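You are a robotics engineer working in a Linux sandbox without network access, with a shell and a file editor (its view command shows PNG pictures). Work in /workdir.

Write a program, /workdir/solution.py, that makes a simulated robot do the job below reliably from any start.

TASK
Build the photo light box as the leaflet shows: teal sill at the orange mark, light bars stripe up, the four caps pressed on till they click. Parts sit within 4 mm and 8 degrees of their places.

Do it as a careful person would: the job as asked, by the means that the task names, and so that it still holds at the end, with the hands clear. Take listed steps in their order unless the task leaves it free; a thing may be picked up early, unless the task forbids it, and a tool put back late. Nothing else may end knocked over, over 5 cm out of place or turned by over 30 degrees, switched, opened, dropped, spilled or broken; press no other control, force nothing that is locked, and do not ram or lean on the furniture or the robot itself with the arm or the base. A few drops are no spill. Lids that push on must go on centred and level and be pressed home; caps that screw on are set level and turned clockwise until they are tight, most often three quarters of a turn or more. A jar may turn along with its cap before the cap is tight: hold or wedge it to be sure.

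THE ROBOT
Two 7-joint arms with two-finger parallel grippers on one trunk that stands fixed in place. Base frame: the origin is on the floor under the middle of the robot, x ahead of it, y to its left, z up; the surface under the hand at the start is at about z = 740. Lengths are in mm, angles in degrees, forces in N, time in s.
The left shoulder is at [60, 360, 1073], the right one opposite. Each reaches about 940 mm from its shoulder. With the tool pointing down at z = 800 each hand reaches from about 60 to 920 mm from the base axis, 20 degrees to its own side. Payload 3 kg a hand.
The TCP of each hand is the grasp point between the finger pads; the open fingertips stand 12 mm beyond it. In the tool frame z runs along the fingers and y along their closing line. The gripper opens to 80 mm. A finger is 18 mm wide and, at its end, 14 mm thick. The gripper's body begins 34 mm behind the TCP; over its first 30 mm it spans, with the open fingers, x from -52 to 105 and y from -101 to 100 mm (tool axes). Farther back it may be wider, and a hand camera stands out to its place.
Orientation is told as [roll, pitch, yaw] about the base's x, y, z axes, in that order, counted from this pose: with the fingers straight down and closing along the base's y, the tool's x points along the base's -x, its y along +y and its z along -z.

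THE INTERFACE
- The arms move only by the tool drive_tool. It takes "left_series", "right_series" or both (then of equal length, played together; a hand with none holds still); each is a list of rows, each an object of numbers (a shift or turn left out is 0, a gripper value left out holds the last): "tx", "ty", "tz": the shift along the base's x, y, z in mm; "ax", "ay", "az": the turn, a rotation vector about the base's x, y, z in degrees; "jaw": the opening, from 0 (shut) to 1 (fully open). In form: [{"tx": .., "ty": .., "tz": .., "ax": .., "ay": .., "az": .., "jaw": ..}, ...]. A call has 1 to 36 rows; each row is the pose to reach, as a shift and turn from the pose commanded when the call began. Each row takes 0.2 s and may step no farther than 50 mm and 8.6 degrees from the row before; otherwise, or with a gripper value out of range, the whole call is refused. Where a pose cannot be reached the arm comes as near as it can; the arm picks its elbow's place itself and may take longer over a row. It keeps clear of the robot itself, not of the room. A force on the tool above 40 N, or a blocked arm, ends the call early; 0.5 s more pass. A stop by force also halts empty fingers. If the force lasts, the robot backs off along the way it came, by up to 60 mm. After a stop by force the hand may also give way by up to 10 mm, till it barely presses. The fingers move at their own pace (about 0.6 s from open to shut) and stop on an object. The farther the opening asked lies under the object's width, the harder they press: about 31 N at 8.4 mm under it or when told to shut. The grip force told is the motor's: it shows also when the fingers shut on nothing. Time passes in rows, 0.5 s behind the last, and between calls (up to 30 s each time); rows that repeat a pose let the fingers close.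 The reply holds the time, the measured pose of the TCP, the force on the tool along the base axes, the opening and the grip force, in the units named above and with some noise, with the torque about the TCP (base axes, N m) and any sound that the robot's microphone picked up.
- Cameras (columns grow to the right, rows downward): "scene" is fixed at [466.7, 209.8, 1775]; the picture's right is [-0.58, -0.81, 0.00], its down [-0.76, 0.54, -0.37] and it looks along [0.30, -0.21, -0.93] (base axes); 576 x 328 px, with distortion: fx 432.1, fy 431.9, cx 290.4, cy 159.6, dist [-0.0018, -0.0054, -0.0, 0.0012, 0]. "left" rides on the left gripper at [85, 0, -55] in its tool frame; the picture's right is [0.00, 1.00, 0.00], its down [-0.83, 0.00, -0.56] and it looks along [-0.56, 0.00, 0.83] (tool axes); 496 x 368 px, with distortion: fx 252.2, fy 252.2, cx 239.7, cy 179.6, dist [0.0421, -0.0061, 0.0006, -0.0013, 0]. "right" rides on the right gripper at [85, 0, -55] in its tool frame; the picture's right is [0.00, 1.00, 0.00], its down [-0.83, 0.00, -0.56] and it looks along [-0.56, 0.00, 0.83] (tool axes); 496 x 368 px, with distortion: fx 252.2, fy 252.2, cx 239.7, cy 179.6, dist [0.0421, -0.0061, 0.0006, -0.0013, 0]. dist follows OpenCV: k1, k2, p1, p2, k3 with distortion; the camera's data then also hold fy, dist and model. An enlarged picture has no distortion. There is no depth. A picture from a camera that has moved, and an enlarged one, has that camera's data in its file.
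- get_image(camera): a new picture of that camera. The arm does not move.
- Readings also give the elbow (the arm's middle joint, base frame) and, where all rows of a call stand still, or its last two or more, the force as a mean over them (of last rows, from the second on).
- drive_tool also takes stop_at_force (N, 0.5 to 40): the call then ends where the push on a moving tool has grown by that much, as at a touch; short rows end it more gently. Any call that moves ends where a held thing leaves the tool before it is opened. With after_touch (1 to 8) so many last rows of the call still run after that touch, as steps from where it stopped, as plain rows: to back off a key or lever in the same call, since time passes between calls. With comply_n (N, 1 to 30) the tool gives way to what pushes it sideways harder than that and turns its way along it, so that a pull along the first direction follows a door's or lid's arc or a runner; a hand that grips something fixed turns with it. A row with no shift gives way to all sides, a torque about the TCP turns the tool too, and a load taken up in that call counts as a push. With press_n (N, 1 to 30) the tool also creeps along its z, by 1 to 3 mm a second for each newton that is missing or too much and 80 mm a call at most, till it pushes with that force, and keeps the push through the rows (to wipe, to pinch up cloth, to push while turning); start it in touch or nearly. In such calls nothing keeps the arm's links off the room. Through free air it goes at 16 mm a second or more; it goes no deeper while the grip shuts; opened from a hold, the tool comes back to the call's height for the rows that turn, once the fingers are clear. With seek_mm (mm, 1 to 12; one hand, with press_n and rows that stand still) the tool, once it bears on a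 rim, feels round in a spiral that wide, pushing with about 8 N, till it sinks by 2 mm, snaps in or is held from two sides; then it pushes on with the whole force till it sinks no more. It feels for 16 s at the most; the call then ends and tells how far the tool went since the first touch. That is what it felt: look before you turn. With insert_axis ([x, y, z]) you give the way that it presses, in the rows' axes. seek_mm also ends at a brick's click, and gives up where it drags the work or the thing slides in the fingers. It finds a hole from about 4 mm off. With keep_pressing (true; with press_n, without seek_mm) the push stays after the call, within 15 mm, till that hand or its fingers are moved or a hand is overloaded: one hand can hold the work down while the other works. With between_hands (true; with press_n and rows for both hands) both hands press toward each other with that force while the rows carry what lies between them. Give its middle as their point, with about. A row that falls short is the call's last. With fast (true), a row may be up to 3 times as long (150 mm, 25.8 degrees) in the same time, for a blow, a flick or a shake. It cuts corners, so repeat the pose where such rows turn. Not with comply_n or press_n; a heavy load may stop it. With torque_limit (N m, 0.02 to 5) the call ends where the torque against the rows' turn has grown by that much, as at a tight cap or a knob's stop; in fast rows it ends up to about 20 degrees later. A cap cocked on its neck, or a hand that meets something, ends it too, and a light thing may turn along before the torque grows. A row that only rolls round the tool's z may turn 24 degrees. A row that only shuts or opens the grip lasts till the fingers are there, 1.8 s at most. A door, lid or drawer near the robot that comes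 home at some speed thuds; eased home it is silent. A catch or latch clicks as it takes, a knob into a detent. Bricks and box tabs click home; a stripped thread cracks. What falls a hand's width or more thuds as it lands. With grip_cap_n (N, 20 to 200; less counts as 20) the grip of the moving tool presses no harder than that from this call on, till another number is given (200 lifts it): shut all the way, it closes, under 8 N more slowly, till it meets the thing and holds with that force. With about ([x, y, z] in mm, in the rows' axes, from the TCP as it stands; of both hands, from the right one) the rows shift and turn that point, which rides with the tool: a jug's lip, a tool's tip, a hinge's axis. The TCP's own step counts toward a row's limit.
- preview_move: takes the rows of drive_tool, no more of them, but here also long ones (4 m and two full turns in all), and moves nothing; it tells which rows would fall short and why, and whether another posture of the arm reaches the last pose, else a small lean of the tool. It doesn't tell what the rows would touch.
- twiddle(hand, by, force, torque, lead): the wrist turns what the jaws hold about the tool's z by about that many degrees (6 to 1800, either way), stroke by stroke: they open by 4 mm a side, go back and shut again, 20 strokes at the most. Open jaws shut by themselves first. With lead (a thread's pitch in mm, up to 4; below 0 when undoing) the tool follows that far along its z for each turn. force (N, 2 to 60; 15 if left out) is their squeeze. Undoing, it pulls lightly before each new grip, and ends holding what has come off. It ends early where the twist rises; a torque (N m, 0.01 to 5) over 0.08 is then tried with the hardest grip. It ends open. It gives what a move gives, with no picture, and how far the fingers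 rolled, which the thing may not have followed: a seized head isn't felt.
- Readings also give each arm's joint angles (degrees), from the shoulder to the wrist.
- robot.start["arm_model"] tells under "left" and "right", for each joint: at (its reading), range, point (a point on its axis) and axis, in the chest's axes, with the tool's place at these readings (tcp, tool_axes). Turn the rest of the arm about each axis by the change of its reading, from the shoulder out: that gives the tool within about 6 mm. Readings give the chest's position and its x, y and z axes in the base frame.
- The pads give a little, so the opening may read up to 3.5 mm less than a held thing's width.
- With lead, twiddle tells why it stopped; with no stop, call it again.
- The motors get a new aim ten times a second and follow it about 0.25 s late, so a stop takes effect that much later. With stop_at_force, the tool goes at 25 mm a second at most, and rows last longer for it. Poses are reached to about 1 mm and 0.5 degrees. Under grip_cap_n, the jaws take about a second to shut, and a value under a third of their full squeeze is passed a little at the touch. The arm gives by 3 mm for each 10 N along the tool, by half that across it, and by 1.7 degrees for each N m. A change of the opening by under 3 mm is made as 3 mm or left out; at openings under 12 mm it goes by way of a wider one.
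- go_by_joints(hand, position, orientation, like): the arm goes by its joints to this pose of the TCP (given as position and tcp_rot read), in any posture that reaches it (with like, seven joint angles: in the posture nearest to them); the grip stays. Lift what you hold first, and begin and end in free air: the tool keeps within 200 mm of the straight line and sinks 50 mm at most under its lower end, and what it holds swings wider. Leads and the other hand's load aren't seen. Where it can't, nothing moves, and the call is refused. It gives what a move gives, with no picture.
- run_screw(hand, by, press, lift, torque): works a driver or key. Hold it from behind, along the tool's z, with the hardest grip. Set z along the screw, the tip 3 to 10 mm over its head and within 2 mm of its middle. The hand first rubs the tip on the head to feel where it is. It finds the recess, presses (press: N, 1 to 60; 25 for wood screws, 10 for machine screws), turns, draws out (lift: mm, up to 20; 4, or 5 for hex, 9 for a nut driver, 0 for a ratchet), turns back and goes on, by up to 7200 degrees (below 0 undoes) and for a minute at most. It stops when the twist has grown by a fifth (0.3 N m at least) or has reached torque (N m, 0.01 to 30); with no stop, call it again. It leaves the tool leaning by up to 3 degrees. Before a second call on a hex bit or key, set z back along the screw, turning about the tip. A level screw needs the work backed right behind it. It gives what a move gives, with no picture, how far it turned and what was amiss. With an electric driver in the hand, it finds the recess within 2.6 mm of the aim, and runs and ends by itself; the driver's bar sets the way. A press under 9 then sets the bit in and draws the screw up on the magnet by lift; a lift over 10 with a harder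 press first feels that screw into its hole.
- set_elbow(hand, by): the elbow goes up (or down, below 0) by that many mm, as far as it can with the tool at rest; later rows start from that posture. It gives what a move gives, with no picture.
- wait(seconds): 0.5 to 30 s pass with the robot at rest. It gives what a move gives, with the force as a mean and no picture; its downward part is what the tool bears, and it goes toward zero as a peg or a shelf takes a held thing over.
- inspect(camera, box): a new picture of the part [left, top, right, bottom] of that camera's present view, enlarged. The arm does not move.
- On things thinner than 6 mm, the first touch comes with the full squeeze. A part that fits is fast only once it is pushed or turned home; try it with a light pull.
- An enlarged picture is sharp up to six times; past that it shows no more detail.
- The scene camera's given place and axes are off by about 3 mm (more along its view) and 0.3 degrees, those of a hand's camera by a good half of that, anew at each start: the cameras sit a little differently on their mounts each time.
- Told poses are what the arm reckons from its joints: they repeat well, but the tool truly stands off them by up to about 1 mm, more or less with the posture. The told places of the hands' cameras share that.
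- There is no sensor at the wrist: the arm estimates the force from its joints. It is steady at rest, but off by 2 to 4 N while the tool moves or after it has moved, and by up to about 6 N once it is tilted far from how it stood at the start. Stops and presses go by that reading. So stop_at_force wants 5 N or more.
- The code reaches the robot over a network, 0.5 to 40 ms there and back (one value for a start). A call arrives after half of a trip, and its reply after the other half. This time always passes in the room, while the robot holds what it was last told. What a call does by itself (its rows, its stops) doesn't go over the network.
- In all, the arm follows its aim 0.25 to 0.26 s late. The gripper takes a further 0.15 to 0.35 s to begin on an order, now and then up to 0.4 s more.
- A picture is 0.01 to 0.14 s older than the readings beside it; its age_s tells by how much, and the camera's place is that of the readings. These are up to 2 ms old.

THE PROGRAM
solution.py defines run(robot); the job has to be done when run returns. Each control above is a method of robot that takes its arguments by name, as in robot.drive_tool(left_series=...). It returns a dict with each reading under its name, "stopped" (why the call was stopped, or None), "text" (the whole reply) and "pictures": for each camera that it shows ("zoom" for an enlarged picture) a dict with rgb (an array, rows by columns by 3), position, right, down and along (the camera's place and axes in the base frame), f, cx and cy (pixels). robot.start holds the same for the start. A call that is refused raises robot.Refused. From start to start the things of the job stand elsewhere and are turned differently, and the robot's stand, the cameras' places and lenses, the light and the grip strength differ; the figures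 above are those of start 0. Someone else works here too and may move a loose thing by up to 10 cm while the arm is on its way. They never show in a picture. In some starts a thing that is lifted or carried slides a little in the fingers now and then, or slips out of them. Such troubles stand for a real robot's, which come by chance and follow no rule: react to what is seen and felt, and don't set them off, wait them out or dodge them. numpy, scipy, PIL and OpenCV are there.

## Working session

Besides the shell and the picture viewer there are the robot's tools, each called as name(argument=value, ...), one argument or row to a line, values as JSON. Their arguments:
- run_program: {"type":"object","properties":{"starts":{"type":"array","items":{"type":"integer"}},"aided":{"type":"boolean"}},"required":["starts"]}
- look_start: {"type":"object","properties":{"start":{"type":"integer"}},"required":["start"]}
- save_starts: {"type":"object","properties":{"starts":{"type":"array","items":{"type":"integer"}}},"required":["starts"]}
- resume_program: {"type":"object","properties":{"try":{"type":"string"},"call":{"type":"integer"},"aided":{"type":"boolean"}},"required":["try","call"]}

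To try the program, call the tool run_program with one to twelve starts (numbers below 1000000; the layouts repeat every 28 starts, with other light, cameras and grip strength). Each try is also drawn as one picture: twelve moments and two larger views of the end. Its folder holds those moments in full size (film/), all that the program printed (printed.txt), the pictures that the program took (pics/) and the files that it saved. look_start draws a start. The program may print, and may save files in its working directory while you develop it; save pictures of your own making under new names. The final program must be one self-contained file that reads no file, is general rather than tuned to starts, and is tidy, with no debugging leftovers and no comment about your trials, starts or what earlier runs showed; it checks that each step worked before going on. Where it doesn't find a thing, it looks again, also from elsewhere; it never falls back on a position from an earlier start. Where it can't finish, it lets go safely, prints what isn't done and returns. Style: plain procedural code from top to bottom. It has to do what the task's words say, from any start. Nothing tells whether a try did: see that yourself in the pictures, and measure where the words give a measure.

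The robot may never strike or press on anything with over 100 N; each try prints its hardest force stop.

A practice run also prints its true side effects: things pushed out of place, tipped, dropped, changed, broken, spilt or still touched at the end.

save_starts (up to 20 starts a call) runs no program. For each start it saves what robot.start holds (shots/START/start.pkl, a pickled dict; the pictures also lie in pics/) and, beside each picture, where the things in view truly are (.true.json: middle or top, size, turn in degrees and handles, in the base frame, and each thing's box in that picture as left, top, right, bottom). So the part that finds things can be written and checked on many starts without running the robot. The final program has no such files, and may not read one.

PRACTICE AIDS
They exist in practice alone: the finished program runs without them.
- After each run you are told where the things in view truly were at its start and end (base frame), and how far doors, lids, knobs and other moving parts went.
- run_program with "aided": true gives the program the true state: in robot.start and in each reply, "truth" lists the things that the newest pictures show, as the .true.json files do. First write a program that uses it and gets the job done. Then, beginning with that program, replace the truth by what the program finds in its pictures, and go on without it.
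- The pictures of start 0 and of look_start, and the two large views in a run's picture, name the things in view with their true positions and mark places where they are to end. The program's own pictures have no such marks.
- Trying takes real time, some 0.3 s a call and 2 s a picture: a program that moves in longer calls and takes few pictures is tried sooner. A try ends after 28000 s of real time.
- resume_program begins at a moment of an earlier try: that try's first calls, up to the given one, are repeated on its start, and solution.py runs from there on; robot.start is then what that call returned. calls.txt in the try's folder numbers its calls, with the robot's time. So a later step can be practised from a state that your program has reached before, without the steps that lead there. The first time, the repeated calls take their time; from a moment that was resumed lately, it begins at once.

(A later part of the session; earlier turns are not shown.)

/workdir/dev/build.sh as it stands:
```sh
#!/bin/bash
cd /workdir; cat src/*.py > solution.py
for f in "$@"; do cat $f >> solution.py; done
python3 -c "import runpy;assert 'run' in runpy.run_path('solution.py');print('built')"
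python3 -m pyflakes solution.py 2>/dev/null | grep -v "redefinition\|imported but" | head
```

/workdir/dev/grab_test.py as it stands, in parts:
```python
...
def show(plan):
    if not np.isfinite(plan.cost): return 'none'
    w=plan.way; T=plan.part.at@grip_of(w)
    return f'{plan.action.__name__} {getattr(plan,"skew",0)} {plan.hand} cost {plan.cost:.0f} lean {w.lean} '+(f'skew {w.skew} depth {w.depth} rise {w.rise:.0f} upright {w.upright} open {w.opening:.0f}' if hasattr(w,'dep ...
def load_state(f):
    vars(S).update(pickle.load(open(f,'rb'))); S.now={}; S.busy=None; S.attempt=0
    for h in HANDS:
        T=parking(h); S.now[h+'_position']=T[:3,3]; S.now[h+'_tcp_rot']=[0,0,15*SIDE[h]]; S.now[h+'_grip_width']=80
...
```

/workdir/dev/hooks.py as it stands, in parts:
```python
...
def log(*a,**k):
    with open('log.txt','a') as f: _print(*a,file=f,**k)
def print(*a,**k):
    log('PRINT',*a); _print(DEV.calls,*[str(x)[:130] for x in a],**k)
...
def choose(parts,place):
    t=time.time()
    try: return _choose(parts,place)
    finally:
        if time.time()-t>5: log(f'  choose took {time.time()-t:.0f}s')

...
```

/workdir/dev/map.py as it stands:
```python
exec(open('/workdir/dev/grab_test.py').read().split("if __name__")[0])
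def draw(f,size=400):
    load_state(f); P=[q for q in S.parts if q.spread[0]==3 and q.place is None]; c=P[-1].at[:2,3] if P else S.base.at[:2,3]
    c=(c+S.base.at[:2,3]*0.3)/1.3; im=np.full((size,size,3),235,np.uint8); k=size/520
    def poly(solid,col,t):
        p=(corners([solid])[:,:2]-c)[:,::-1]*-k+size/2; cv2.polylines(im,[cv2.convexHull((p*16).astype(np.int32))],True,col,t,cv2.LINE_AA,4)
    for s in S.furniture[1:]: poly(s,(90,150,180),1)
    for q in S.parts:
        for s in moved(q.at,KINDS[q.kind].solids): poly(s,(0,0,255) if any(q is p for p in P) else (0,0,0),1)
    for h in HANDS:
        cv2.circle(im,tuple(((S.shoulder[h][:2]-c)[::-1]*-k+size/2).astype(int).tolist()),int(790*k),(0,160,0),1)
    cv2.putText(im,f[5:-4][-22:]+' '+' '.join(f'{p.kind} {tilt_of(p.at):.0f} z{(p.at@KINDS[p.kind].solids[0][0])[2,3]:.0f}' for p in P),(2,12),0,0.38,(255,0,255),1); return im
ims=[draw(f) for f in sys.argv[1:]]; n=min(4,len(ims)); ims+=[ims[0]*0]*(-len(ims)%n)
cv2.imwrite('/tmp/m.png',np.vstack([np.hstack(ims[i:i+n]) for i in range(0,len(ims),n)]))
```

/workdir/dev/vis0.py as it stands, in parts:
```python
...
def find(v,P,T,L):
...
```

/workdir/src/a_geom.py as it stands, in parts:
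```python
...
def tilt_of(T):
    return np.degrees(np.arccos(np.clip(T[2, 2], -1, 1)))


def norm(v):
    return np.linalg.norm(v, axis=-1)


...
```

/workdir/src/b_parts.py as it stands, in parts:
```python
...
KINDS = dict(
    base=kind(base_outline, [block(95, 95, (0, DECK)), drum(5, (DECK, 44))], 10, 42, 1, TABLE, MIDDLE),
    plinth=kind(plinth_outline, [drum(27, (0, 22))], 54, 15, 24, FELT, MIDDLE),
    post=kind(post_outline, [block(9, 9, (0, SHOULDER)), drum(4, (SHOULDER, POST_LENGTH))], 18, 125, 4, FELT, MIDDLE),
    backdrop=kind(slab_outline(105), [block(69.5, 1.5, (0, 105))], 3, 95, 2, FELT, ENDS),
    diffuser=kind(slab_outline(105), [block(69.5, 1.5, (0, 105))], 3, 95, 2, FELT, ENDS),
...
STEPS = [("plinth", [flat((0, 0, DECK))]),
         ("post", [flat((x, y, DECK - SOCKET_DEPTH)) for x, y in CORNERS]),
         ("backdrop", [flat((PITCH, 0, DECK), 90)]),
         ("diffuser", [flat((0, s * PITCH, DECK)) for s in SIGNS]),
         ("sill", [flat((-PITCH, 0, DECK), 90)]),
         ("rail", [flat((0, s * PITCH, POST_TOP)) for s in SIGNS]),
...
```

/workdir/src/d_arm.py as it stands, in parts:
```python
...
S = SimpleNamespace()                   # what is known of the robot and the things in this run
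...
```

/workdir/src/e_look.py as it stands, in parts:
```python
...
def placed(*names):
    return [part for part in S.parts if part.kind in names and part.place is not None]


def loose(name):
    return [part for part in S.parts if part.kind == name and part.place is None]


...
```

View /workdir/runs/052_start215/film.png

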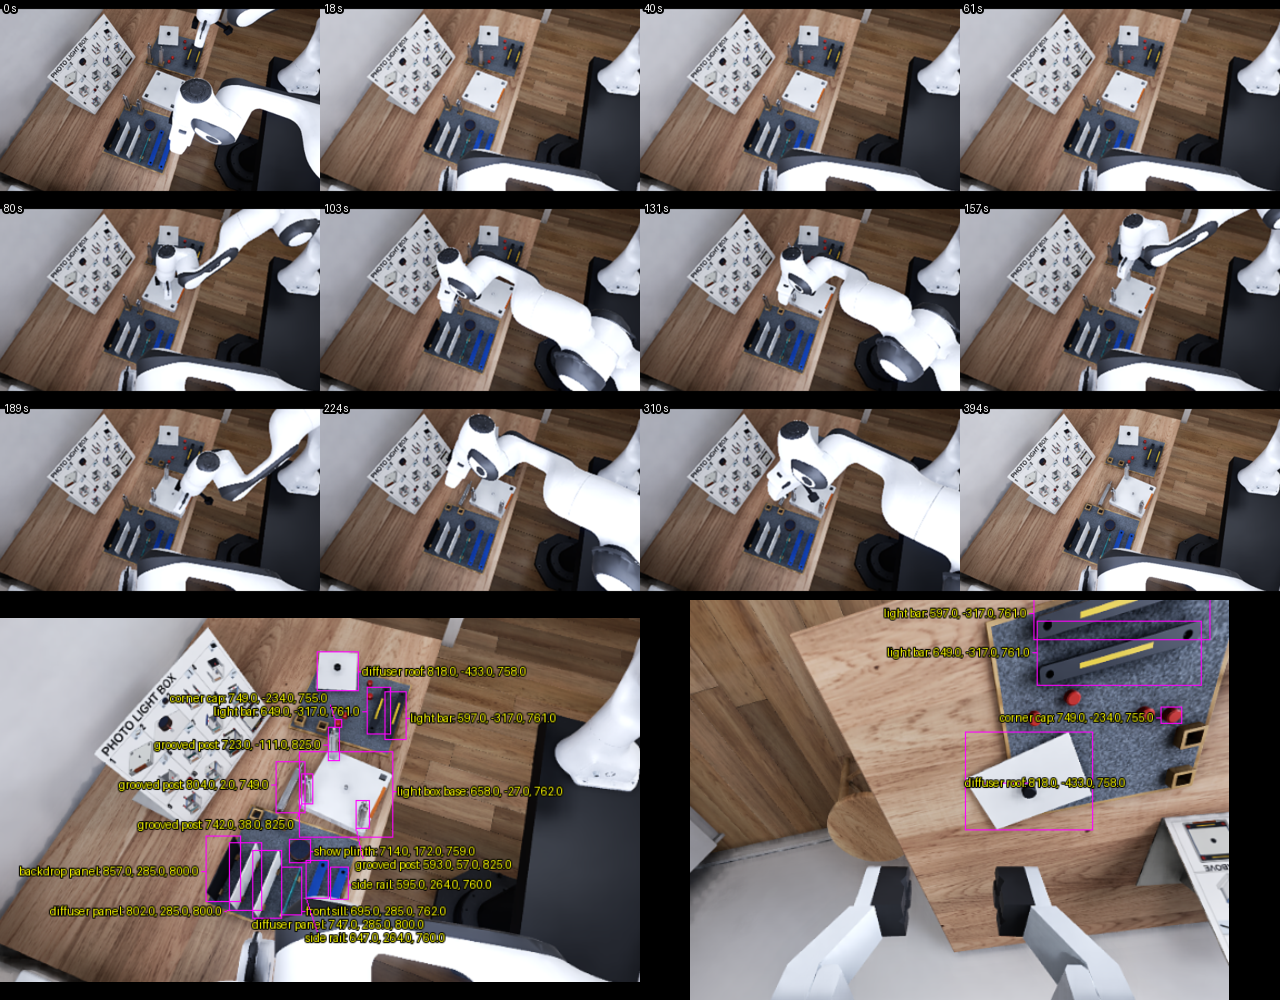

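```bash
cd /workdir && cat dev/grab_test.py dev/drag_test.py; ls runs/*/lost_*.pkl | sed 's/.*_//' | sort | uniq -c
```

```text
exec(open('/workdir/dev/errs.py').read().split('def truths')[0])
import time
def show(plan):
    if not np.isfinite(plan.cost): return 'none'
    w=plan.way; T=plan.part.at@grip_of(w)
    return f'{plan.action.__name__} {getattr(plan,"skew",0)} {plan.hand} cost {plan.cost:.0f} lean {w.lean} '+(f'skew {w.skew} depth {w.depth} rise {w.rise:.0f} upright {w.upright} open {w.opening:.0f}' if hasattr(w,'depth') else '')+f' tooltilt {180-tilt_of(T):.0f}'
def load_state(f):
    vars(S).update(pickle.load(open(f,'rb'))); S.now={}; S.busy=None; S.attempt=0
    for h in HANDS:
        T=parking(h); S.now[h+'_position']=T[:3,3]; S.now[h+'_tcp_rot']=[0,0,15*SIDE[h]]; S.now[h+'_grip_width']=80
if __name__=='__main__':
  for f in sys.argv[1:]:
    load_state(f)
    name,places=next((n,p) for n,p in STEPS if len(placed(n))<len(p) and any(q.spread[0]==3 for q in loose(n)))
    part=[q for q in loose(name) if q.spread[0]==3][0]; place=sorted(places,key=lambda place:-norm((S.base.at@place)[:2,3]))[len(placed(name))]
    t=time.time()
    try: r=show(choose([part],place))
    except Trouble as e: r=str(e)
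    print(f,name,f'tilt {tilt_of(part.at):.0f}',r,f'{time.time()-t:.0f}s',flush=True)
exec(open('/workdir/dev/grab_test.py').read().split("if __name__")[0])
for f in sys.argv[1:]:
    load_state(f)
    name,places=next((n,p) for n,p in STEPS if len(placed(n))<len(p) and any(q.spread[0]==3 for q in loose(n)))
    part=[q for q in loose(name) if q.spread[0]==3][0]; part.lost=False; place=sorted(places,key=lambda place:-norm((S.base.at@place)[:2,3]))[-1]
    t=time.time()
    try:
        p=choose([part],place); r=f'drag {p.hand} by {p.by} open {p.opening} tilt {180-tilt_of(p.tool):.0f} cost {p.cost:.1f}' if p.action is drag else show(p)
    except Trouble as e: r=str(e)
    print(f[-28:],name,f'tilt {tilt_of(part.at):.0f}',r,f'{time.time()-t:.0f}s',flush=True)
     27 backdrop.pkl
     27 bar.pkl
     25 cap.pkl
     70 diffuser.pkl
     66 plinth.pkl
     58 post.pkl
     49 rail.pkl
      5 roof.pkl
     23 sill.pkl
```

```bash
cd /workdir && cat dev/errs.py | head -20; cat > dev/bench_plan.py <<'E'
exec(open('/workdir/dev/grab_test.py').read().split("if __name__")[0])
import re,glob
def cases():
    out=[]
    for d in sorted(glob.glob('/workdir/runs/*/log.txt')):
        L=open(d).read().split('\n'); fresh=False
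        for i,l in enumerate(L):
            if 'slipped' in l and l.startswith('PRINT'): fresh=True
            if l.startswith('FOUND') and fresh and 'err' in l:
                e=np.array([float(x) for x in re.findall(r'-?\d+\.\d*',l[l.find('array'):l.find('])')])])
                if norm(e)<5 and L[i+1].startswith('== checkpoint found'):
                    out.append((l.split()[1],os.path.dirname(d)+f'/state_{L[i+1].split()[5]}.pkl')); fresh=False
    return out
def setup(kind,f):
    load_state(f); S.held=None
    part=[q for q in loose(kind) if q.spread[0]==3][-1]; part.lost=False
    places=[p for p in sorted(dict(STEPS)[kind],key=lambda place:-norm((S.base.at@place)[:2,3])) if not any(norm((q.place-p)[:3,3])<1 for q in placed(kind))]
    return part,places[-1]
def tell(p): return f'drag {p.hand} by {p.by[:2].round()} open {p.opening} tilt {180-tilt_of(p.tool):.0f}' if p.action is drag else show(p)
if __name__=='__main__':
    import os
    for kind,f in cases():
        if sys.argv[1]!='all' and kind not in sys.argv[1].split(','): continue
        try: part,place=setup(kind,f)
        except Exception as e: print(f[14:],'ERR',repr(e)[:60]); continue
        t=time.time()
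        try: r=tell(choose([part],place))
        except Trouble as e: r='STUCK'
        except Exception as e: r='ERR '+repr(e)[:60]
        print(f[14:],kind,f'tilt {tilt_of(part.at):.0f}',(part.at@KINDS[kind].solids[0][0])[:3,3].round(),r,f'{time.time()-t:.0f}s',flush=True)
E
sed -i 's/^import re,glob/import re,glob,os/' dev/bench_plan.py
dev/build.sh; export OMP_NUM_THREADS=1; (python3 dev/bench_plan.py post,plinth,cap,roof,sill > /tmp/p1.txt 2>&1 &  python3 dev/bench_plan.py backdrop,diffuser,rail,bar > /tmp/p2.txt 2>&1; wait); sort -k2,2 -s /tmp/p1.txt /tmp/p2.txt | cut -c1-170
```

```text
import sys,glob,pickle,re,ast,numpy as np
sys.path.insert(0,'/workdir')
exec(''.join(open(f).read() for f in sorted(glob.glob('/workdir/src/*.py'))))
np.set_printoptions(precision=1,suppress=True,linewidth=200)
NAME=dict(base='light box base',plinth='show plinth',post='grooved post',backdrop='backdrop panel',diffuser='diffuser panel',sill='front sill',rail='side rail',bar='light bar',cap='corner cap',roof='diffuser roof')
CZ=dict(base=22,plinth=11,post=79.5,backdrop=52.5,diffuser=52.5,sill=14,rail=4,bar=5,cap=7,roof=13)
def truths(run):
    out={}
    for l in open(run+'/truth.txt'):
        m=re.match(r'(\d+) fit(\d+) \S+ held (\w+): (.*)',l)
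        th=[]
        for t in m[4].split('; '):
            q=re.match(r'(.*) (\[.*\]) (\S+) (\S+)',t)
            if q: th.append((q[1],np.array(ast.literal_eval(q[2])),float(q[3]),float(q[4])))
        out[int(m[2])]=th
    return out
if __name__=='__main__':
  kinds=sys.argv[1].split(',')
  for run in sys.argv[2:]:
    tr=truths(run); last=None
built
028_start57/state_249.pkl backdrop tilt 74 [890. 245. 756.] drag left by [-23. -39.] open 80 tilt 18 7s
028_start59/state_254.pkl backdrop tilt 7 [826. 200. 800.] fetch 0 left cost 6 lean 0  tooltilt 7 1s
028_start61/state_224.pkl backdrop tilt 64 [660. 614. 764.] salvage 0 left cost 12 lean 20 skew -40 depth 17 rise 50 upright True open 32 tooltilt 31 2s
036_start125/state_243.pkl backdrop tilt 41 [824. 304. 798.] fetch 0 left cost 2 lean -20  tooltilt 52 1s
037_start143/state_277.pkl backdrop tilt 7 [871. 260. 801.] fetch 0 left cost 2 lean -10  tooltilt 12 1s
042_start206/state_310.pkl backdrop tilt 85 [934. 352. 745.] STUCK 3s
048_start206/state_303.pkl backdrop tilt 72 [901. 354. 756.] drag left by [ -8. -44.] open 80 tilt 18 6s
052_start210/state_263.pkl backdrop tilt 90 [872. 310. 764.] STUCK 13s
052_start211/state_267.pkl backdrop tilt 90 [871. 241. 764.] drag left by [ 8. 44.] open 0 tilt 18 8s
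052_start212/state_455.pkl backdrop tilt 73 [915. 226. 756.] salvage 0 left cost 19 lean -20 skew -45 depth 17 rise 62 upright True open 36 tooltilt 34 2s
052_start213/state_268.pkl backdrop tilt 7 [857. 242. 801.] fetch 0 left cost 0 lean 0  tooltilt 7 1s
052_start214/state_300.pkl backdrop tilt 75 [948. 352. 755.] STUCK 3s
021_start2/state_784.pkl bar tilt 1 [ 601. -369.  761.] fetch 0 right cost 3 lean 0  tooltilt 1 0s
021_start2/state_856.pkl bar tilt 1 [ 649. -381.  762.] fetch 0 right cost 1 lean 0  tooltilt 1 0s
028_start60/state_975.pkl bar tilt 1 [ 595. -359.  761.] fetch 0 right cost 2 lean 0  tooltilt 1 0s
028_start60/state_1053.pkl bar tilt 1 [ 648. -359.  762.] fetch 0 right cost 3 lean 0  tooltilt 1 0s
028_start61/state_829.pkl bar tilt 1 [740. 175. 772.] fetch 0 left cost 0 lean 0  tooltilt 1 0s
028_start61/state_874.pkl bar tilt 1 [741. 174. 772.] fetch 0 left cost 0 lean 0  tooltilt 1 0s
036_start125/state_522.pkl bar tilt 178 [ 609. -384.  757.] drag right by [-45.   0.] open 0 tilt 18 5s
036_start127/state_530.pkl bar tilt 0 [ 651. -359.  761.] fetch 0 right cost 1 lean 0  tooltilt 0 0s
037_start140/state_1003.pkl bar tilt 1 [ 595. -310.  760.] fetch 0 right cost 2 lean 0  tooltilt 1 0s
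037_start141/state_680.pkl bar tilt 1 [ 622. -360.  762.] fetch 0 right cost 1 lean 0  tooltilt 1 0s
037_start142/state_537.pkl bar tilt 1 [ 596. -384.  761.] fetch 0 right cost 2 lean 0  tooltilt 1 0s
037_start145/state_816.pkl bar tilt 4 [699. 283. 753.] fetch 0 left cost 6 lean 10  tooltilt 14 0s
037_start145/state_859.pkl bar tilt 1 [751. 202. 755.] salvage 0 left cost 15 lean 0 skew -10 depth 7 rise -0 upright True open 35 tooltilt 9 2s
039_start186/state_532.pkl bar tilt 1 [ 634. -296.  761.] fetch 0 right cost 1 lean 0  tooltilt 1 0s
039_start186/state_618.pkl bar tilt 0 [ 688. -287.  761.] fetch 0 right cost 1 lean 0  tooltilt 0 0s
021_start2/state_1179.pkl cap tilt 0 [ 805. -266.  756.] fetch 0 right cost 7 lean 0  tooltilt 0 0s
037_start145/state_1006.pkl cap tilt 0 [800. 279. 757.] fetch 0 left cost 13 lean 30  tooltilt 30 0s
028_start56/state_291.pkl diffuser tilt 78 [705. 297. 775.] salvage 0 left cost 23 lean 20 skew 50 depth 17 rise 104 upright False open 40 tooltilt 39 3s
028_start56/state_390.pkl diffuser tilt 91 [731. 221. 757.] drag left by [-113.  -41.] open 0 tilt 18 35s
028_start57/state_292.pkl diffuser tilt 8 [741. 270. 801.] fetch 0 left cost 0 lean 0  tooltilt 8 1s
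028_start57/state_373.pkl diffuser tilt 90 [745. 269. 765.] salvage 0 left cost 31 lean 0 skew 65 depth 7 rise 126 upright False open 33 tooltilt 25 3s
028_start59/state_327.pkl diffuser tilt 76 [681.  60. 765.] STUCK 7s
028_start59/state_371.pkl diffuser tilt 90 [771. 231. 765.] drag left by [ 8. 44.] open 0 tilt 0 9s
028_start60/state_434.pkl diffuser tilt 24 [799. 252. 796.] fetch 0 left cost 0 lean 0  tooltilt 24 1s
028_start61/state_308.pkl diffuser tilt 7 [439. 630. 801.] fetch 0 left cost 0 lean 0  tooltilt 7 1s
028_start61/state_378.pkl diffuser tilt 90 [554. 517. 764.] salvage 0 left cost 16 lean 0 skew 60 depth 12 rise 89 upright True open 38 tooltilt 32 2s
037_start140/state_527.pkl diffuser tilt 90 [845. 290. 764.] salvage 0 left cost 33 lean 0 skew 65 depth 7 rise 126 upright False open 33 tooltilt 25 3s
037_start142/state_351.pkl diffuser tilt 5 [749. 238. 801.] fetch 0 left cost 0 lean 0  tooltilt 5 1s
037_start144/state_367.pkl diffuser tilt 78 [661.  67. 767.] salvage 0 left cost 29 lean 0 skew 65 depth 17 rise 129 upright False open 55 tooltilt 32 3s
037_start145/state_316.pkl diffuser tilt 7 [440. 647. 801.] fetch 0 left cost 2 lean 0  tooltilt 7 1s
037_start145/state_355.pkl diffuser tilt 7 [530. 600. 801.] fetch 0 left cost 0 lean 0  tooltilt 7 1s
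037_start145/state_397.pkl diffuser tilt 7 [530. 600. 801.] fetch 0 left cost 0 lean 0  tooltilt 7 1s
042_start206/state_466.pkl diffuser tilt 90 [762. 371. 764.] salvage 0 left cost 31 lean 0 skew 65 depth 7 rise 126 upright False open 33 tooltilt 25 3s
048_start206/state_444.pkl diffuser tilt 68 [723. 130. 763.] salvage 0 left cost 26 lean 0 skew 65 depth 12 rise 119 upright False open 44 tooltilt 34 3s
052_start210/state_347.pkl diffuser tilt 1 [760. 322. 801.] fetch 0 left cost 0 lean 0  tooltilt 1 1s
052_start210/state_442.pkl diffuser tilt 77 [746. 323. 769.] salvage 0 left cost 13 lean 20 skew -60 depth 12 rise 77 upright True open 43 tooltilt 26 3s
052_start213/state_400.pkl diffuser tilt 78 [686. 193. 776.] salvage 0 left cost 10 lean 0 skew 50 depth 17 rise 71 upright True open 37 tooltilt 28 3s
052_start214/state_384.pkl diffuser tilt 78 [735. 332. 777.] salvage 0 left cost 22 lean 20 skew 50 depth 17 rise 104 upright False open 40 tooltilt 39 3s
052_start214/state_475.pkl diffuser tilt 85 [793. 332. 753.] drag left by [14. 79.] open 0 tilt 0 20s
021_start0/state_110.pkl plinth tilt 180 [719. 118. 758.] fetch 0 left cost 43 lean 180  tooltilt 0 0s
021_start2/state_119.pkl plinth tilt 0 [696.  71. 761.] fetch 0 right cost 0 lean 0  tooltilt 0 0s
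021_start3/state_170.pkl plinth tilt 35 [672.  44. 773.] fetch 0 left cost 2 lean 0  tooltilt 35 0s
021_start5/state_97.pkl plinth tilt 179 [502. 493. 759.] fetch 0 left cost 6 lean -135  tooltilt 44 0s
021_start6/state_124.pkl plinth tilt 165 [697.  31. 787.] fetch 0 right cost 4 lean -135  tooltilt 50 0s
037_start140/state_109.pkl plinth tilt 0 [685.  47. 783.] fetch 0 left cost 0 lean 0  tooltilt 0 0s
037_start141/state_121.pkl plinth tilt 0 [695. 134. 759.] fetch 0 left cost 1 lean -10  tooltilt 10 0s
037_start143/state_117.pkl plinth tilt 0 [610. -28. 784.] fetch 0 left cost 0 lean 0  tooltilt 0 0s
037_start144/state_118.pkl plinth tilt 12 [570.  94. 758.] fetch 0 right cost 2 lean 10  tooltilt 2 0s
037_start145/state_103.pkl plinth tilt 0 [520. 486. 760.] fetch 0 left cost 1 lean -10  tooltilt 10 0s
021_start0/state_817.pkl post tilt 90 [781.  10. 749.] drag left by [42. 15.] open 0 tilt 18 3s
021_start0/state_858.pkl post tilt 0 [752. -10. 838.] fetch 0 left cost 0 lean -10  tooltilt 10 0s
021_start1/state_142.pkl post tilt 0 [716.  33. 812.] fetch 0 left cost 0 lean 0  tooltilt 0 0s
021_start1/state_211.pkl post tilt 0 [ 699. -151.  806.] fetch 0 right cost 0 lean 0  tooltilt 0 0s
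021_start1/state_432.pkl post tilt 90 [649. 106. 758.] fetch 0 left cost 8 lean 65  tooltilt 155 0s
021_start1/state_548.pkl post tilt 103 [743. 104. 773.] fetch 0 left cost 42 lean 90  tooltilt 89 1s
021_start2/state_205.pkl post tilt 90 [ 826. -148.  749.] fetch 20 right cost 50 lean 90  tooltilt 92 1s
021_start3/state_315.pkl post tilt 0 [ 741. -157.  808.] fetch 0 right cost 0 lean 0  tooltilt 0 0s
021_start3/state_380.pkl post tilt 90 [ 772. -155.  749.] fetch 0 right cost 41 lean 90  tooltilt 180 1s
021_start3/state_464.pkl post tilt 90 [681.  97. 757.] fetch 0 left cost 9 lean 65  tooltilt 89 0s
021_start3/state_507.pkl post tilt 0 [724. 101. 814.] fetch 0 left cost 0 lean 0  tooltilt 0 0s
021_start5/state_494.pkl post tilt 90 [683. 531. 781.] fetch 0 left cost 41 lean -90  tooltilt 90 0s
021_start6/state_582.pkl post tilt 0 [783.  68. 811.] fetch 0 left cost 0 lean -10  tooltilt 10 0s
021_start6/state_673.pkl post tilt 1 [894. 138. 812.] fetch 0 left cost 3 lean -30  tooltilt 30 0s
021_start6/state_774.pkl post tilt 0 [ 876. -188.  814.] fetch 0 right cost 1 lean -20  tooltilt 20 0s
021_start8/state_152.pkl post tilt 0 [ 817. -201.  814.] fetch 0 right cost 0 lean 0  tooltilt 0 0s
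021_start8/state_250.pkl post tilt 0 [ 887. -198.  814.] fetch 0 right cost 1 lean -20  tooltilt 20 0s
021_start8/state_315.pkl post tilt 90 [825.  32. 749.] STUCK 2s
029_start58/state_220.pkl post tilt 0 [698.  25. 806.] fetch 0 left cost 0 lean 0  tooltilt 0 0s
029_start62/state_212.pkl post tilt 0 [894. 137. 814.] fetch 0 left cost 2 lean -30  tooltilt 30 0s
029_start63/state_284.pkl post tilt 0 [829.  73. 814.] fetch 0 left cost 1 lean -20  tooltilt 20 0s
029_start64/state_147.pkl post tilt 0 [ 773. -103.  806.] fetch 0 right cost 0 lean 0  tooltilt 0 0s
029_start64/state_279.pkl post tilt 0 [888. 132. 814.] fetch 0 left cost 2 lean -30  tooltilt 30 0s
029_start64/state_318.pkl post tilt 0 [889. 131. 814.] fetch 0 left cost 2 lean -30  tooltilt 30 0s
029_start65/state_214.pkl post tilt 0 [ 818. -197.  805.] fetch 0 right cost 0 lean 0  tooltilt 0 0s
029_start65/state_281.pkl post tilt 0 [781.  49. 814.] fetch 0 left cost 0 lean -10  tooltilt 10 0s
029_start65/state_347.pkl post tilt 0 [879.  73. 814.] fetch 0 left cost 3 lean -30  tooltilt 30 0s
029_start66/state_171.pkl post tilt 0 [ 768. -163.  813.] fetch 0 right cost 0 lean 0  tooltilt 0 0s
029_start66/state_285.pkl post tilt 0 [569. -68. 812.] fetch 0 right cost 0 lean 0  tooltilt 0 0s
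029_start68/state_195.pkl post tilt 0 [840. 195. 814.] fetch 0 left cost 0 lean -10  tooltilt 10 0s
029_start68/state_346.pkl post tilt 90 [839. 100. 749.] fetch 0 left cost 44 lean 90  tooltilt 179 0s
029_start68/state_389.pkl post tilt 90 [650. 217. 757.] fetch 0 left cost 8 lean 65  tooltilt 89 0s
031_start75/state_142.pkl post tilt 45 [758.  47. 795.] fetch 0 right cost 0 lean 0  tooltilt 45 0s
031_start75/state_182.pkl post tilt 0 [ 785. -204.  813.] fetch 0 right cost 0 lean 0  tooltilt 0 0s
036_start122/state_189.pkl post tilt 0 [843. 195. 814.] fetch 0 left cost 0 lean -10  tooltilt 10 0s
052_start215/state_231.pkl post tilt 90 [804.  14. 749.] STUCK 3s
021_start2/state_642.pkl rail tilt 1 [598. 202. 761.] fetch 0 left cost 2 lean 0  tooltilt 1 0s
021_start2/state_684.pkl rail tilt 1 [652. 207. 760.] fetch 0 left cost 2 lean 0  tooltilt 1 0s
021_start6/state_971.pkl rail tilt 90 [643. 297. 766.] salvage 0 left cost 16 lean 0 skew 0 depth 17 rise 0 upright False open 19 tooltilt 0 1s
022_start44/state_406.pkl rail tilt 23 [657. 197. 757.] salvage 0 left cost 13 lean 0 skew -20 depth 7 rise 0 upright True open 36 tooltilt 3 3s
028_start57/state_686.pkl rail tilt 13 [776. 311. 772.] fetch 0 left cost 0 lean 0  tooltilt 13 0s
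028_start59/state_594.pkl rail tilt 2 [646. 131. 753.] fetch 0 left cost 4 lean 0  tooltilt 2 0s
028_start59/state_640.pkl rail tilt 16 [634. 109. 758.] salvage 0 left cost 55 lean 40 skew -30 depth 7 rise 0 upright True open 41 tooltilt 41 2s
028_start60/state_783.pkl rail tilt 3 [649. 216. 755.] fetch 0 left cost 6 lean -10  tooltilt 9 0s
028_start60/state_859.pkl rail tilt 12 [571. 232. 749.] fetch 0 right cost 5 lean 0  tooltilt 12 0s
028_start61/state_557.pkl rail tilt 17 [547. 475. 750.] fetch 0 left cost 9 lean -10  tooltilt 19 0s
028_start61/state_599.pkl rail tilt 8 [410. 548. 758.] fetch 0 left cost 5 lean 0  tooltilt 8 0s
036_start127/state_421.pkl rail tilt 1 [657. 239. 760.] fetch 0 left cost 2 lean 0  tooltilt 1 0s
037_start140/state_885.pkl rail tilt 0 [669. 138. 752.] fetch 0 left cost 25 lean 45  tooltilt 45 0s
037_start141/state_498.pkl rail tilt 19 [594. 225. 760.] fetch 0 left cost 9 lean 0  tooltilt 19 0s
037_start141/state_542.pkl rail tilt 1 [666. 248. 751.] fetch 0 left cost 5 lean 0  tooltilt 1 0s
037_start143/state_616.pkl rail tilt 90 [627. 195. 765.] salvage 0 left cost 18 lean 0 skew 0 depth 17 rise 0 upright False open 19 tooltilt 4 1s
037_start143/state_660.pkl rail tilt 15 [666.  47. 750.] STUCK 14s
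039_start174/state_490.pkl rail tilt 28 [688. 229. 757.] salvage 0 left cost 15 lean 0 skew -25 depth 7 rise 0 upright True open 37 tooltilt 3 3s
021_start2/state_1258.pkl roof tilt 0 [ 818. -413.  755.] fetch 0 right cost 0 lean 0  tooltilt 0 0s
037_start141/state_946.pkl roof tilt 0 [ 785. -408.  755.] fetch 0 right cost 0 lean 0  tooltilt 0 0s
037_start142/state_777.pkl roof tilt 8 [ 686. -248.  763.] fetch 0 right cost 0 lean 0  tooltilt 8 0s
022_start32/state_471.pkl sill tilt 52 [779. 215. 758.] salvage 0 left cost 25 lean 0 skew -50 depth 12 rise 11 upright True open 31 tooltilt 2 4s
022_start38/state_425.pkl sill tilt 41 [764. 321. 759.] salvage 0 left cost 23 lean 0 skew 30 depth 12 rise 6 upright True open 22 tooltilt 11 5s
028_start56/state_716.pkl sill tilt 106 [714. 290. 762.] salvage 0 left cost 30 lean 0 skew 60 depth 7 rise 20 upright True open 30 tooltilt 14 3s
028_start59/state_521.pkl sill tilt 6 [711. 249. 763.] fetch 0 left cost 16 lean 10  tooltilt 12 1s
028_start60/state_634.pkl sill tilt 1 [709. 266. 762.] fetch 0 left cost 15 lean 20  tooltilt 20 1s
028_start61/state_518.pkl sill tilt 91 [407. 555. 750.] STUCK 5s
037_start141/state_413.pkl sill tilt 6 [692. 276. 762.] fetch 0 left cost 17 lean 10  tooltilt 12 1s
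037_start143/state_434.pkl sill tilt 3 [621. 105. 762.] fetch 0 left cost 19 lean 0  tooltilt 3 2s
037_start144/state_483.pkl sill tilt 47 [676. 150. 757.] salvage 0 left cost 26 lean 0 skew -45 depth 12 rise 9 upright True open 28 tooltilt 2 6s
```

```bash
cd /workdir && awk '($1>=340 && $1<=358)' runs/052_start211/joints.txt | cut -c1-200; grep -n "PREVIEW\|STOP" runs/052_start211/log.txt | tail -12 | cut -c1-250; echo; awk '($1>=455 && $1<=468)' runs/052_start212/joints.txt | cut -c1-200; grep -E "^(356|459|466) " runs/052_start21[12]/truth.txt | cut -c1-900; python3 dev/map.py runs/052_start211/state_342.pkl runs/052_start212/state_455.pkl runs/052_start215/state_231.pkl runs/021_start8/state_315.pkl runs/028_start59/state_327.pkl runs/037_start143/state_660.pkl runs/028_start61/state_518.pkl runs/052_start210/state_263.pkl
```

```text
343 drive_tool [634.8, 242.4, 1080.1] [-0.1, 0.0, -23.5] [4.6, 6.3, 7.2, 109.2, -0.8, 64.5, -11.4] [0.5, 1.3, 0.1] 31.1
345 drive_tool [847.4, 386.7, 847.9] [-36.7, -4.0, 1.7] [-14.8, 65.9, 10.2, 51.6, 29.9, 68.2, -22.6] [-0.9, 1.8, -2.4] 31.1
346 wait [847.6, 386.6, 848.1] [-36.8, -4.0, 1.8] [-14.8, 65.9, 10.3, 51.6, 29.9, 68.2, -22.6] [-0.9, 1.8, -2.4] 31.1
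347 drive_tool [847.1, 388.4, 937.4] [-36.7, -4.0, 1.8] [-15.4, 58.1, 10.4, 52.9, 29.3, 73.5, -18.7] [-1.5, 1.0, -5.2] 31.1
348 drive_tool [847.5, 388.1, 937.0] [-36.7, -4.0, 1.8] [-15.4, 58.2, 10.4, 52.7, 29.3, 73.6, -18.7] [-1.1, 0.8, -4.7] 31.1
350 drive_tool [844.2, 392.4, 899.7] [-37.1, -3.7, 2.3] [-15.9, 60.1, 10.6, 54.6, 29.9, 70.6, -20.7] [-0.2, 1.5, -2.1] 31.1
351 wait [844.3, 392.7, 899.9] [-37.2, -3.8, 2.3] [-15.9, 60.1, 10.6, 54.6, 29.9, 70.7, -20.8] [-0.1, 1.6, -2.0] 31.1
352 drive_tool [844.4, 393.0, 990.4] [-37.2, -3.8, 2.3] [-16.3, 54.9, 10.9, 51.3, 29.1, 77.9, -16.0] [1.0, 2.6, -3.6] 31.1
353 drive_tool [844.5, 393.0, 990.0] [-37.2, -3.8, 2.3] [-16.3, 55.0, 10.9, 51.3, 29.1, 77.9, -16.0] [1.0, 2.6, -3.6] 31.1
355 drive_tool [855.2, 357.3, 876.4] [-37.7, -3.4, 2.2] [-13.3, 64.8, 11.6, 50.1, 29.3, 69.5, -18.6] [0.6, 1.6, -2.1] 31.1
357 drive_tool [857.9, 348.7, 808.2] [-39.1, -5.0, 0.4] [-12.6, 74.7, 12.9, 42.4, 29.2, 68.0, -22.6] [1.3, 2.7, -2.2] 31.1
358 wait [858.5, 349.3, 809.2] [-39.1, -5.0, 0.4] [-12.6, 74.6, 12.9, 42.4, 29.3, 68.0, -22.6] [1.1, 1.8, -2.1] 31.1
106:  STOP 178 stopped in row 19 (right hand): the force on the tool changed by as much as was asked
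124:  STOP 210 stopped in row 19 (left hand): the force on the tool changed by as much as was asked
146:  STOP 345 stopped in row 13 (left hand): the arm was blocked
149:  STOP 350 stopped in row 3 (left hand): the force on the tool passed its limit at 40 N (the readings are from after the stop)
154:  STOP 357 stopped in row 8 (left hand): the arm was blocked
158:  STOP 365 stopped in row 16 (left hand): the force on the tool changed by as much as was asked
166:  STOP 449 stopped in row 21 (left hand): the force on the tool changed by as much as was asked
197:  STOP 524 stopped in row 34 (left hand): the force on the tool changed by as much as was asked
216:  STOP 569 stopped in row 33 (left hand): the force on the tool changed by as much as was asked
218:  STOP 570 stopped in row 10 (left hand): the force on the tool changed by as much as was asked

456 drive_tool [633.7, 184.4, 1080.1] [-0.1, -0.3, -17.2] [14.7, 8.5, 2.4, 106.4, -0.3, 64.8, 0.1] [2.3, 0.1, -0.4] 41.0
458 drive_tool [827.9, 250.2, 900.4] [-18.3, 0.3, 75.6] [15.5, 43.8, -9.3, 85.2, 14.7, 33.9, 74.5] [1.2, -1.1, 2.7] 41.0
460 drive_tool [872.5, 283.4, 865.1] [-19.1, 0.3, 76.1] [10.9, 55.1, -8.3, 70.4, 15.6, 36.7, 72.3] [0.3, -0.7, 1.9] 41.0
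461 wait [872.0, 283.5, 864.7] [-18.9, 0.3, 76.3] [11.0, 55.2, -8.4, 70.4, 15.6, 36.8, 72.6] [0.3, 1.0, 2.4] 38.2
462 drive_tool [872.1, 282.6, 952.6] [-19.1, 0.3, 76.1] [11.7, 47.7, -9.7, 70.4, 14.3, 44.0, 73.7] [0.3, 0.0, -0.5] 38.2
463 drive_tool [872.2, 282.5, 953.0] [-19.1, 0.3, 76.1] [11.7, 47.7, -9.7, 70.4, 14.3, 44.0, 73.7] [0.5, 0.2, -0.4] 38.2
465 drive_tool [868.0, 296.6, 953.7] [25.1, -18.0, -112.9] [-23.7, 53.9, 37.0, 71.1, -4.1, 44.9, -110.4] [-0.9, -2.2, 1.5] 38.2
466 drive_tool [867.8, 296.3, 823.8] [25.1, -18.1, -112.9] [-21.4, 65.9, 34.4, 68.8, -5.7, 36.1, -114.1] [0.6, 0.9, 0.6] 38.2
468 wait [867.7, 296.5, 823.9] [25.0, -18.1, -112.8] [-21.4, 65.9, 34.4, 68.8, -5.7, 36.1, -114.1] [0.5, 0.9, 0.9] 38.2
runs/052_start211/truth.txt:356 fit120 tNone held None: light box base [650.0, -66.0, 762.0] -81.0 0; show plinth [725.0, 87.0, 759.0] 84.0 0; grooved post [564.0, -3.0, 825.0] -81.0 0; grooved post [588.0, -152.0, 825.0] -80.0 0; grooved post [712.0, 20.0, 825.0] -81.0 0; grooved post [736.0, -128.0, 825.0] -81.0 0; backdrop panel [898.0, 240.0, 757.0] -95.0 72; diffuser panel [811.0, 247.0, 800.0] -95.0 7; diffuser panel [759.0, 252.0, 800.0] -95.0 4; front sill [707.0, 257.0, 762.0] -95.0 0; side rail [657.0, 241.0, 760.0] -95.0 0; light bar [647.0, -360.0, 761.0] -90.0 0; side rail [605.0, 246.0, 760.0] -95.0 0; light bar [595.0, -360.0, 761.0] -90.0 0; diffuser roof [812.0, -405.0, 761.0] -90.0 0; corner cap [729.0, -292.0, 755.0] -57.0 0
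runs/052_start211/truth.txt:466 fit128 tNone held backdrop: light box base [650.0, -66.0, 762.0] -81.0 0; show plinth [725.0, 87.0, 759.0] 84.0 0; grooved post [564.0, -3.0, 825.0] -81.0 0; grooved post [588.0, -152.0, 825.0] -80.0 0; grooved post [712.0, 20.0, 825.0] -81.0 0; grooved post [736.0, -128.0, 825.0] -81.0 0; backdrop panel [746.0, 13.0, 988.0] -81.0 0; diffuser panel [811.0, 247.0, 800.0] -95.0 7; diffuser panel [758.0, 252.0, 800.0] -95.0 4; front sill [707.0, 257.0, 762.0] -95.0 0; side rail [657.0, 241.0, 760.0] -95.0 0; light bar [647.0, -360.0, 761.0] -90.0 0; side rail [605.0, 246.0, 760.0] -95.0 0; light bar [595.0, -360.0, 761.0] -90.0 0; diffuser roof [812.0, -405.0, 761.0] -90.0 0; corner cap [729.0, -292.0, 755.0] -57.0 0
runs/052_start212/truth.txt:459 fit121 tNone held None: light box base [649.0, -97.0, 762.0] -107.0 0; show plinth [703.0, 56.0, 759.0] -97.0 0; grooved post [598.0, -4.0, 825.0] -107.0 0; grooved post [556.0, -147.0, 825.0] -106.0 0; grooved post [742.0, -47.0, 825.0] -107.0 0; grooved post [700.0, -190.0, 825.0] -107.0 0; backdrop panel [915.0, 226.0, 755.0] -104.0 106; diffuser panel [817.0, 198.0, 800.0] -97.0 4; diffuser panel [763.0, 205.0, 800.0] -97.0 4; front sill [711.0, 211.0, 762.0] -97.0 0; side rail [661.0, 196.0, 760.0] -97.0 0; light bar [647.0, -410.0, 761.0] -90.0 0; side rail [609.0, 202.0, 760.0] -97.0 0; light bar [595.0, -410.0, 761.0] -90.0 0; diffuser roof [812.0, -455.0, 761.0] -90.0 0; corner cap [746.0, -321.0, 755.0] -61.0 0
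```

View /tmp/m.png

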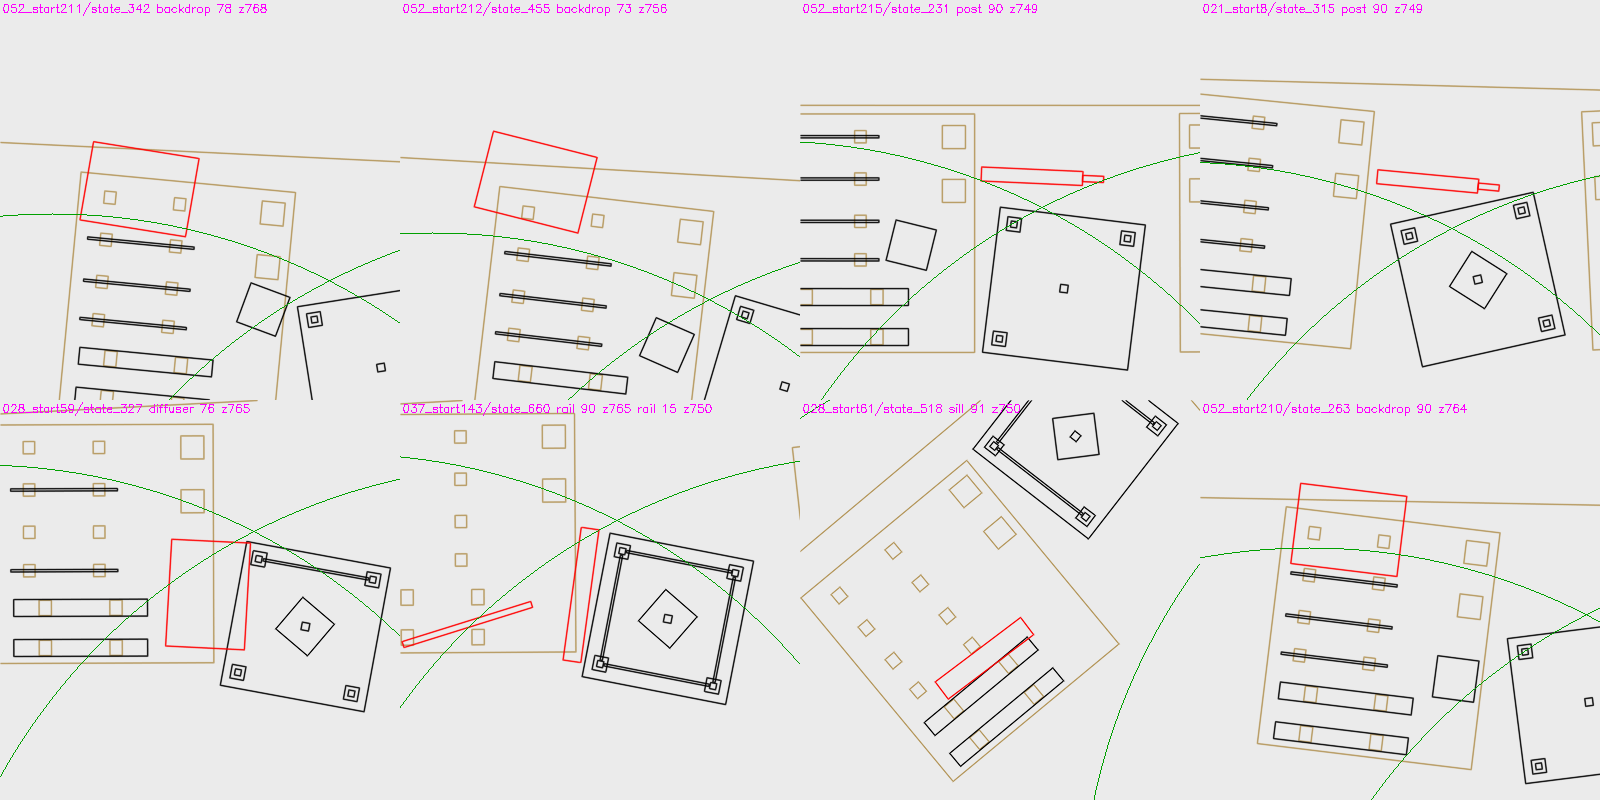

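View /workdir/runs/052_start211/film.png

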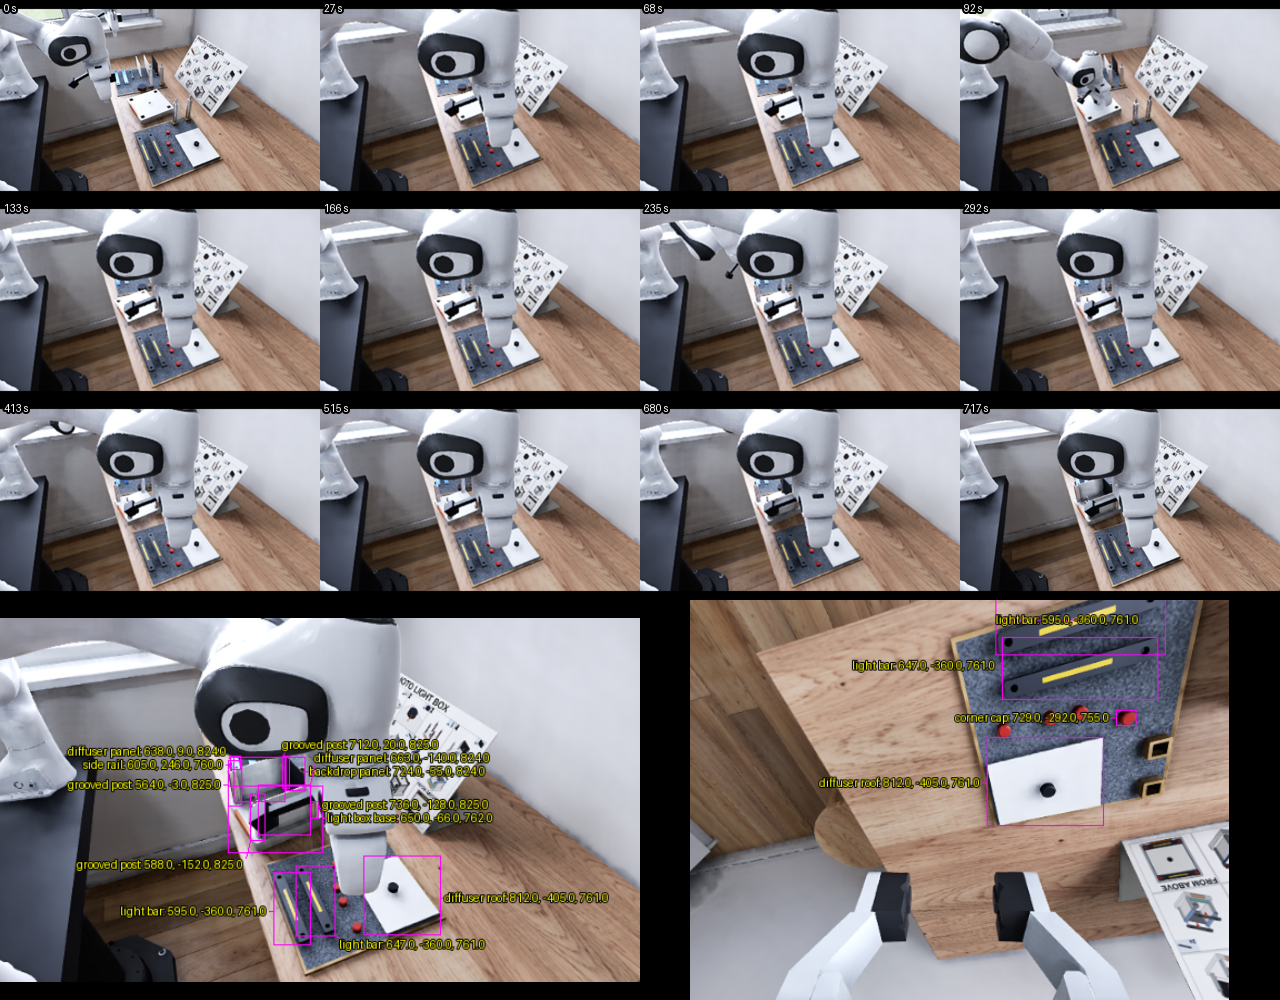

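```bash
cd /workdir && grep -B1 -A4 "call 455" runs/052_start212/log.txt | cut -c1-200; python3 - <<'E'
import cv2,numpy as np
ims=[cv2.imread(f) for f in ('runs/052_start212/fit121.jpg','runs/052_start212/fit122.jpg','runs/052_start211/fit120.jpg')]
cv2.imwrite('/tmp/a.png',np.hstack([cv2.resize(i,(496,368)) for i in ims]))
E
```

```text
FOUND backdrop [914.78 226.19 755.54] tilt 73 38s ('err', array([-0.22,  0.19,  0.54]), 106)
== checkpoint found backdrop call 455 t 486.4
  choose took 6s
GRAB backdrop left cost 20 skew 55 lean 0 depth 17 rise 70 upright True open 41 tooltilt 18 edge [879.68 292.36 770.55] call 455
  fit121 measure sup 0.80 at [963.75 213.76 739.53] d [-0.01 -0.82 -0.5 ] [ 0.33  0.04 -0.31]
  STOP 460 stopped in row 7 (left hand): the force on the tool passed its limit at 46 N (the readings are from after the stop)
PRINT again 460 the left arm was stopped: stopped in row 7 (left hand): the force on the tool passed its limit at 46 N (the readings are from after the stop); the commanded pose is now the measured on
  choose took 5s
```

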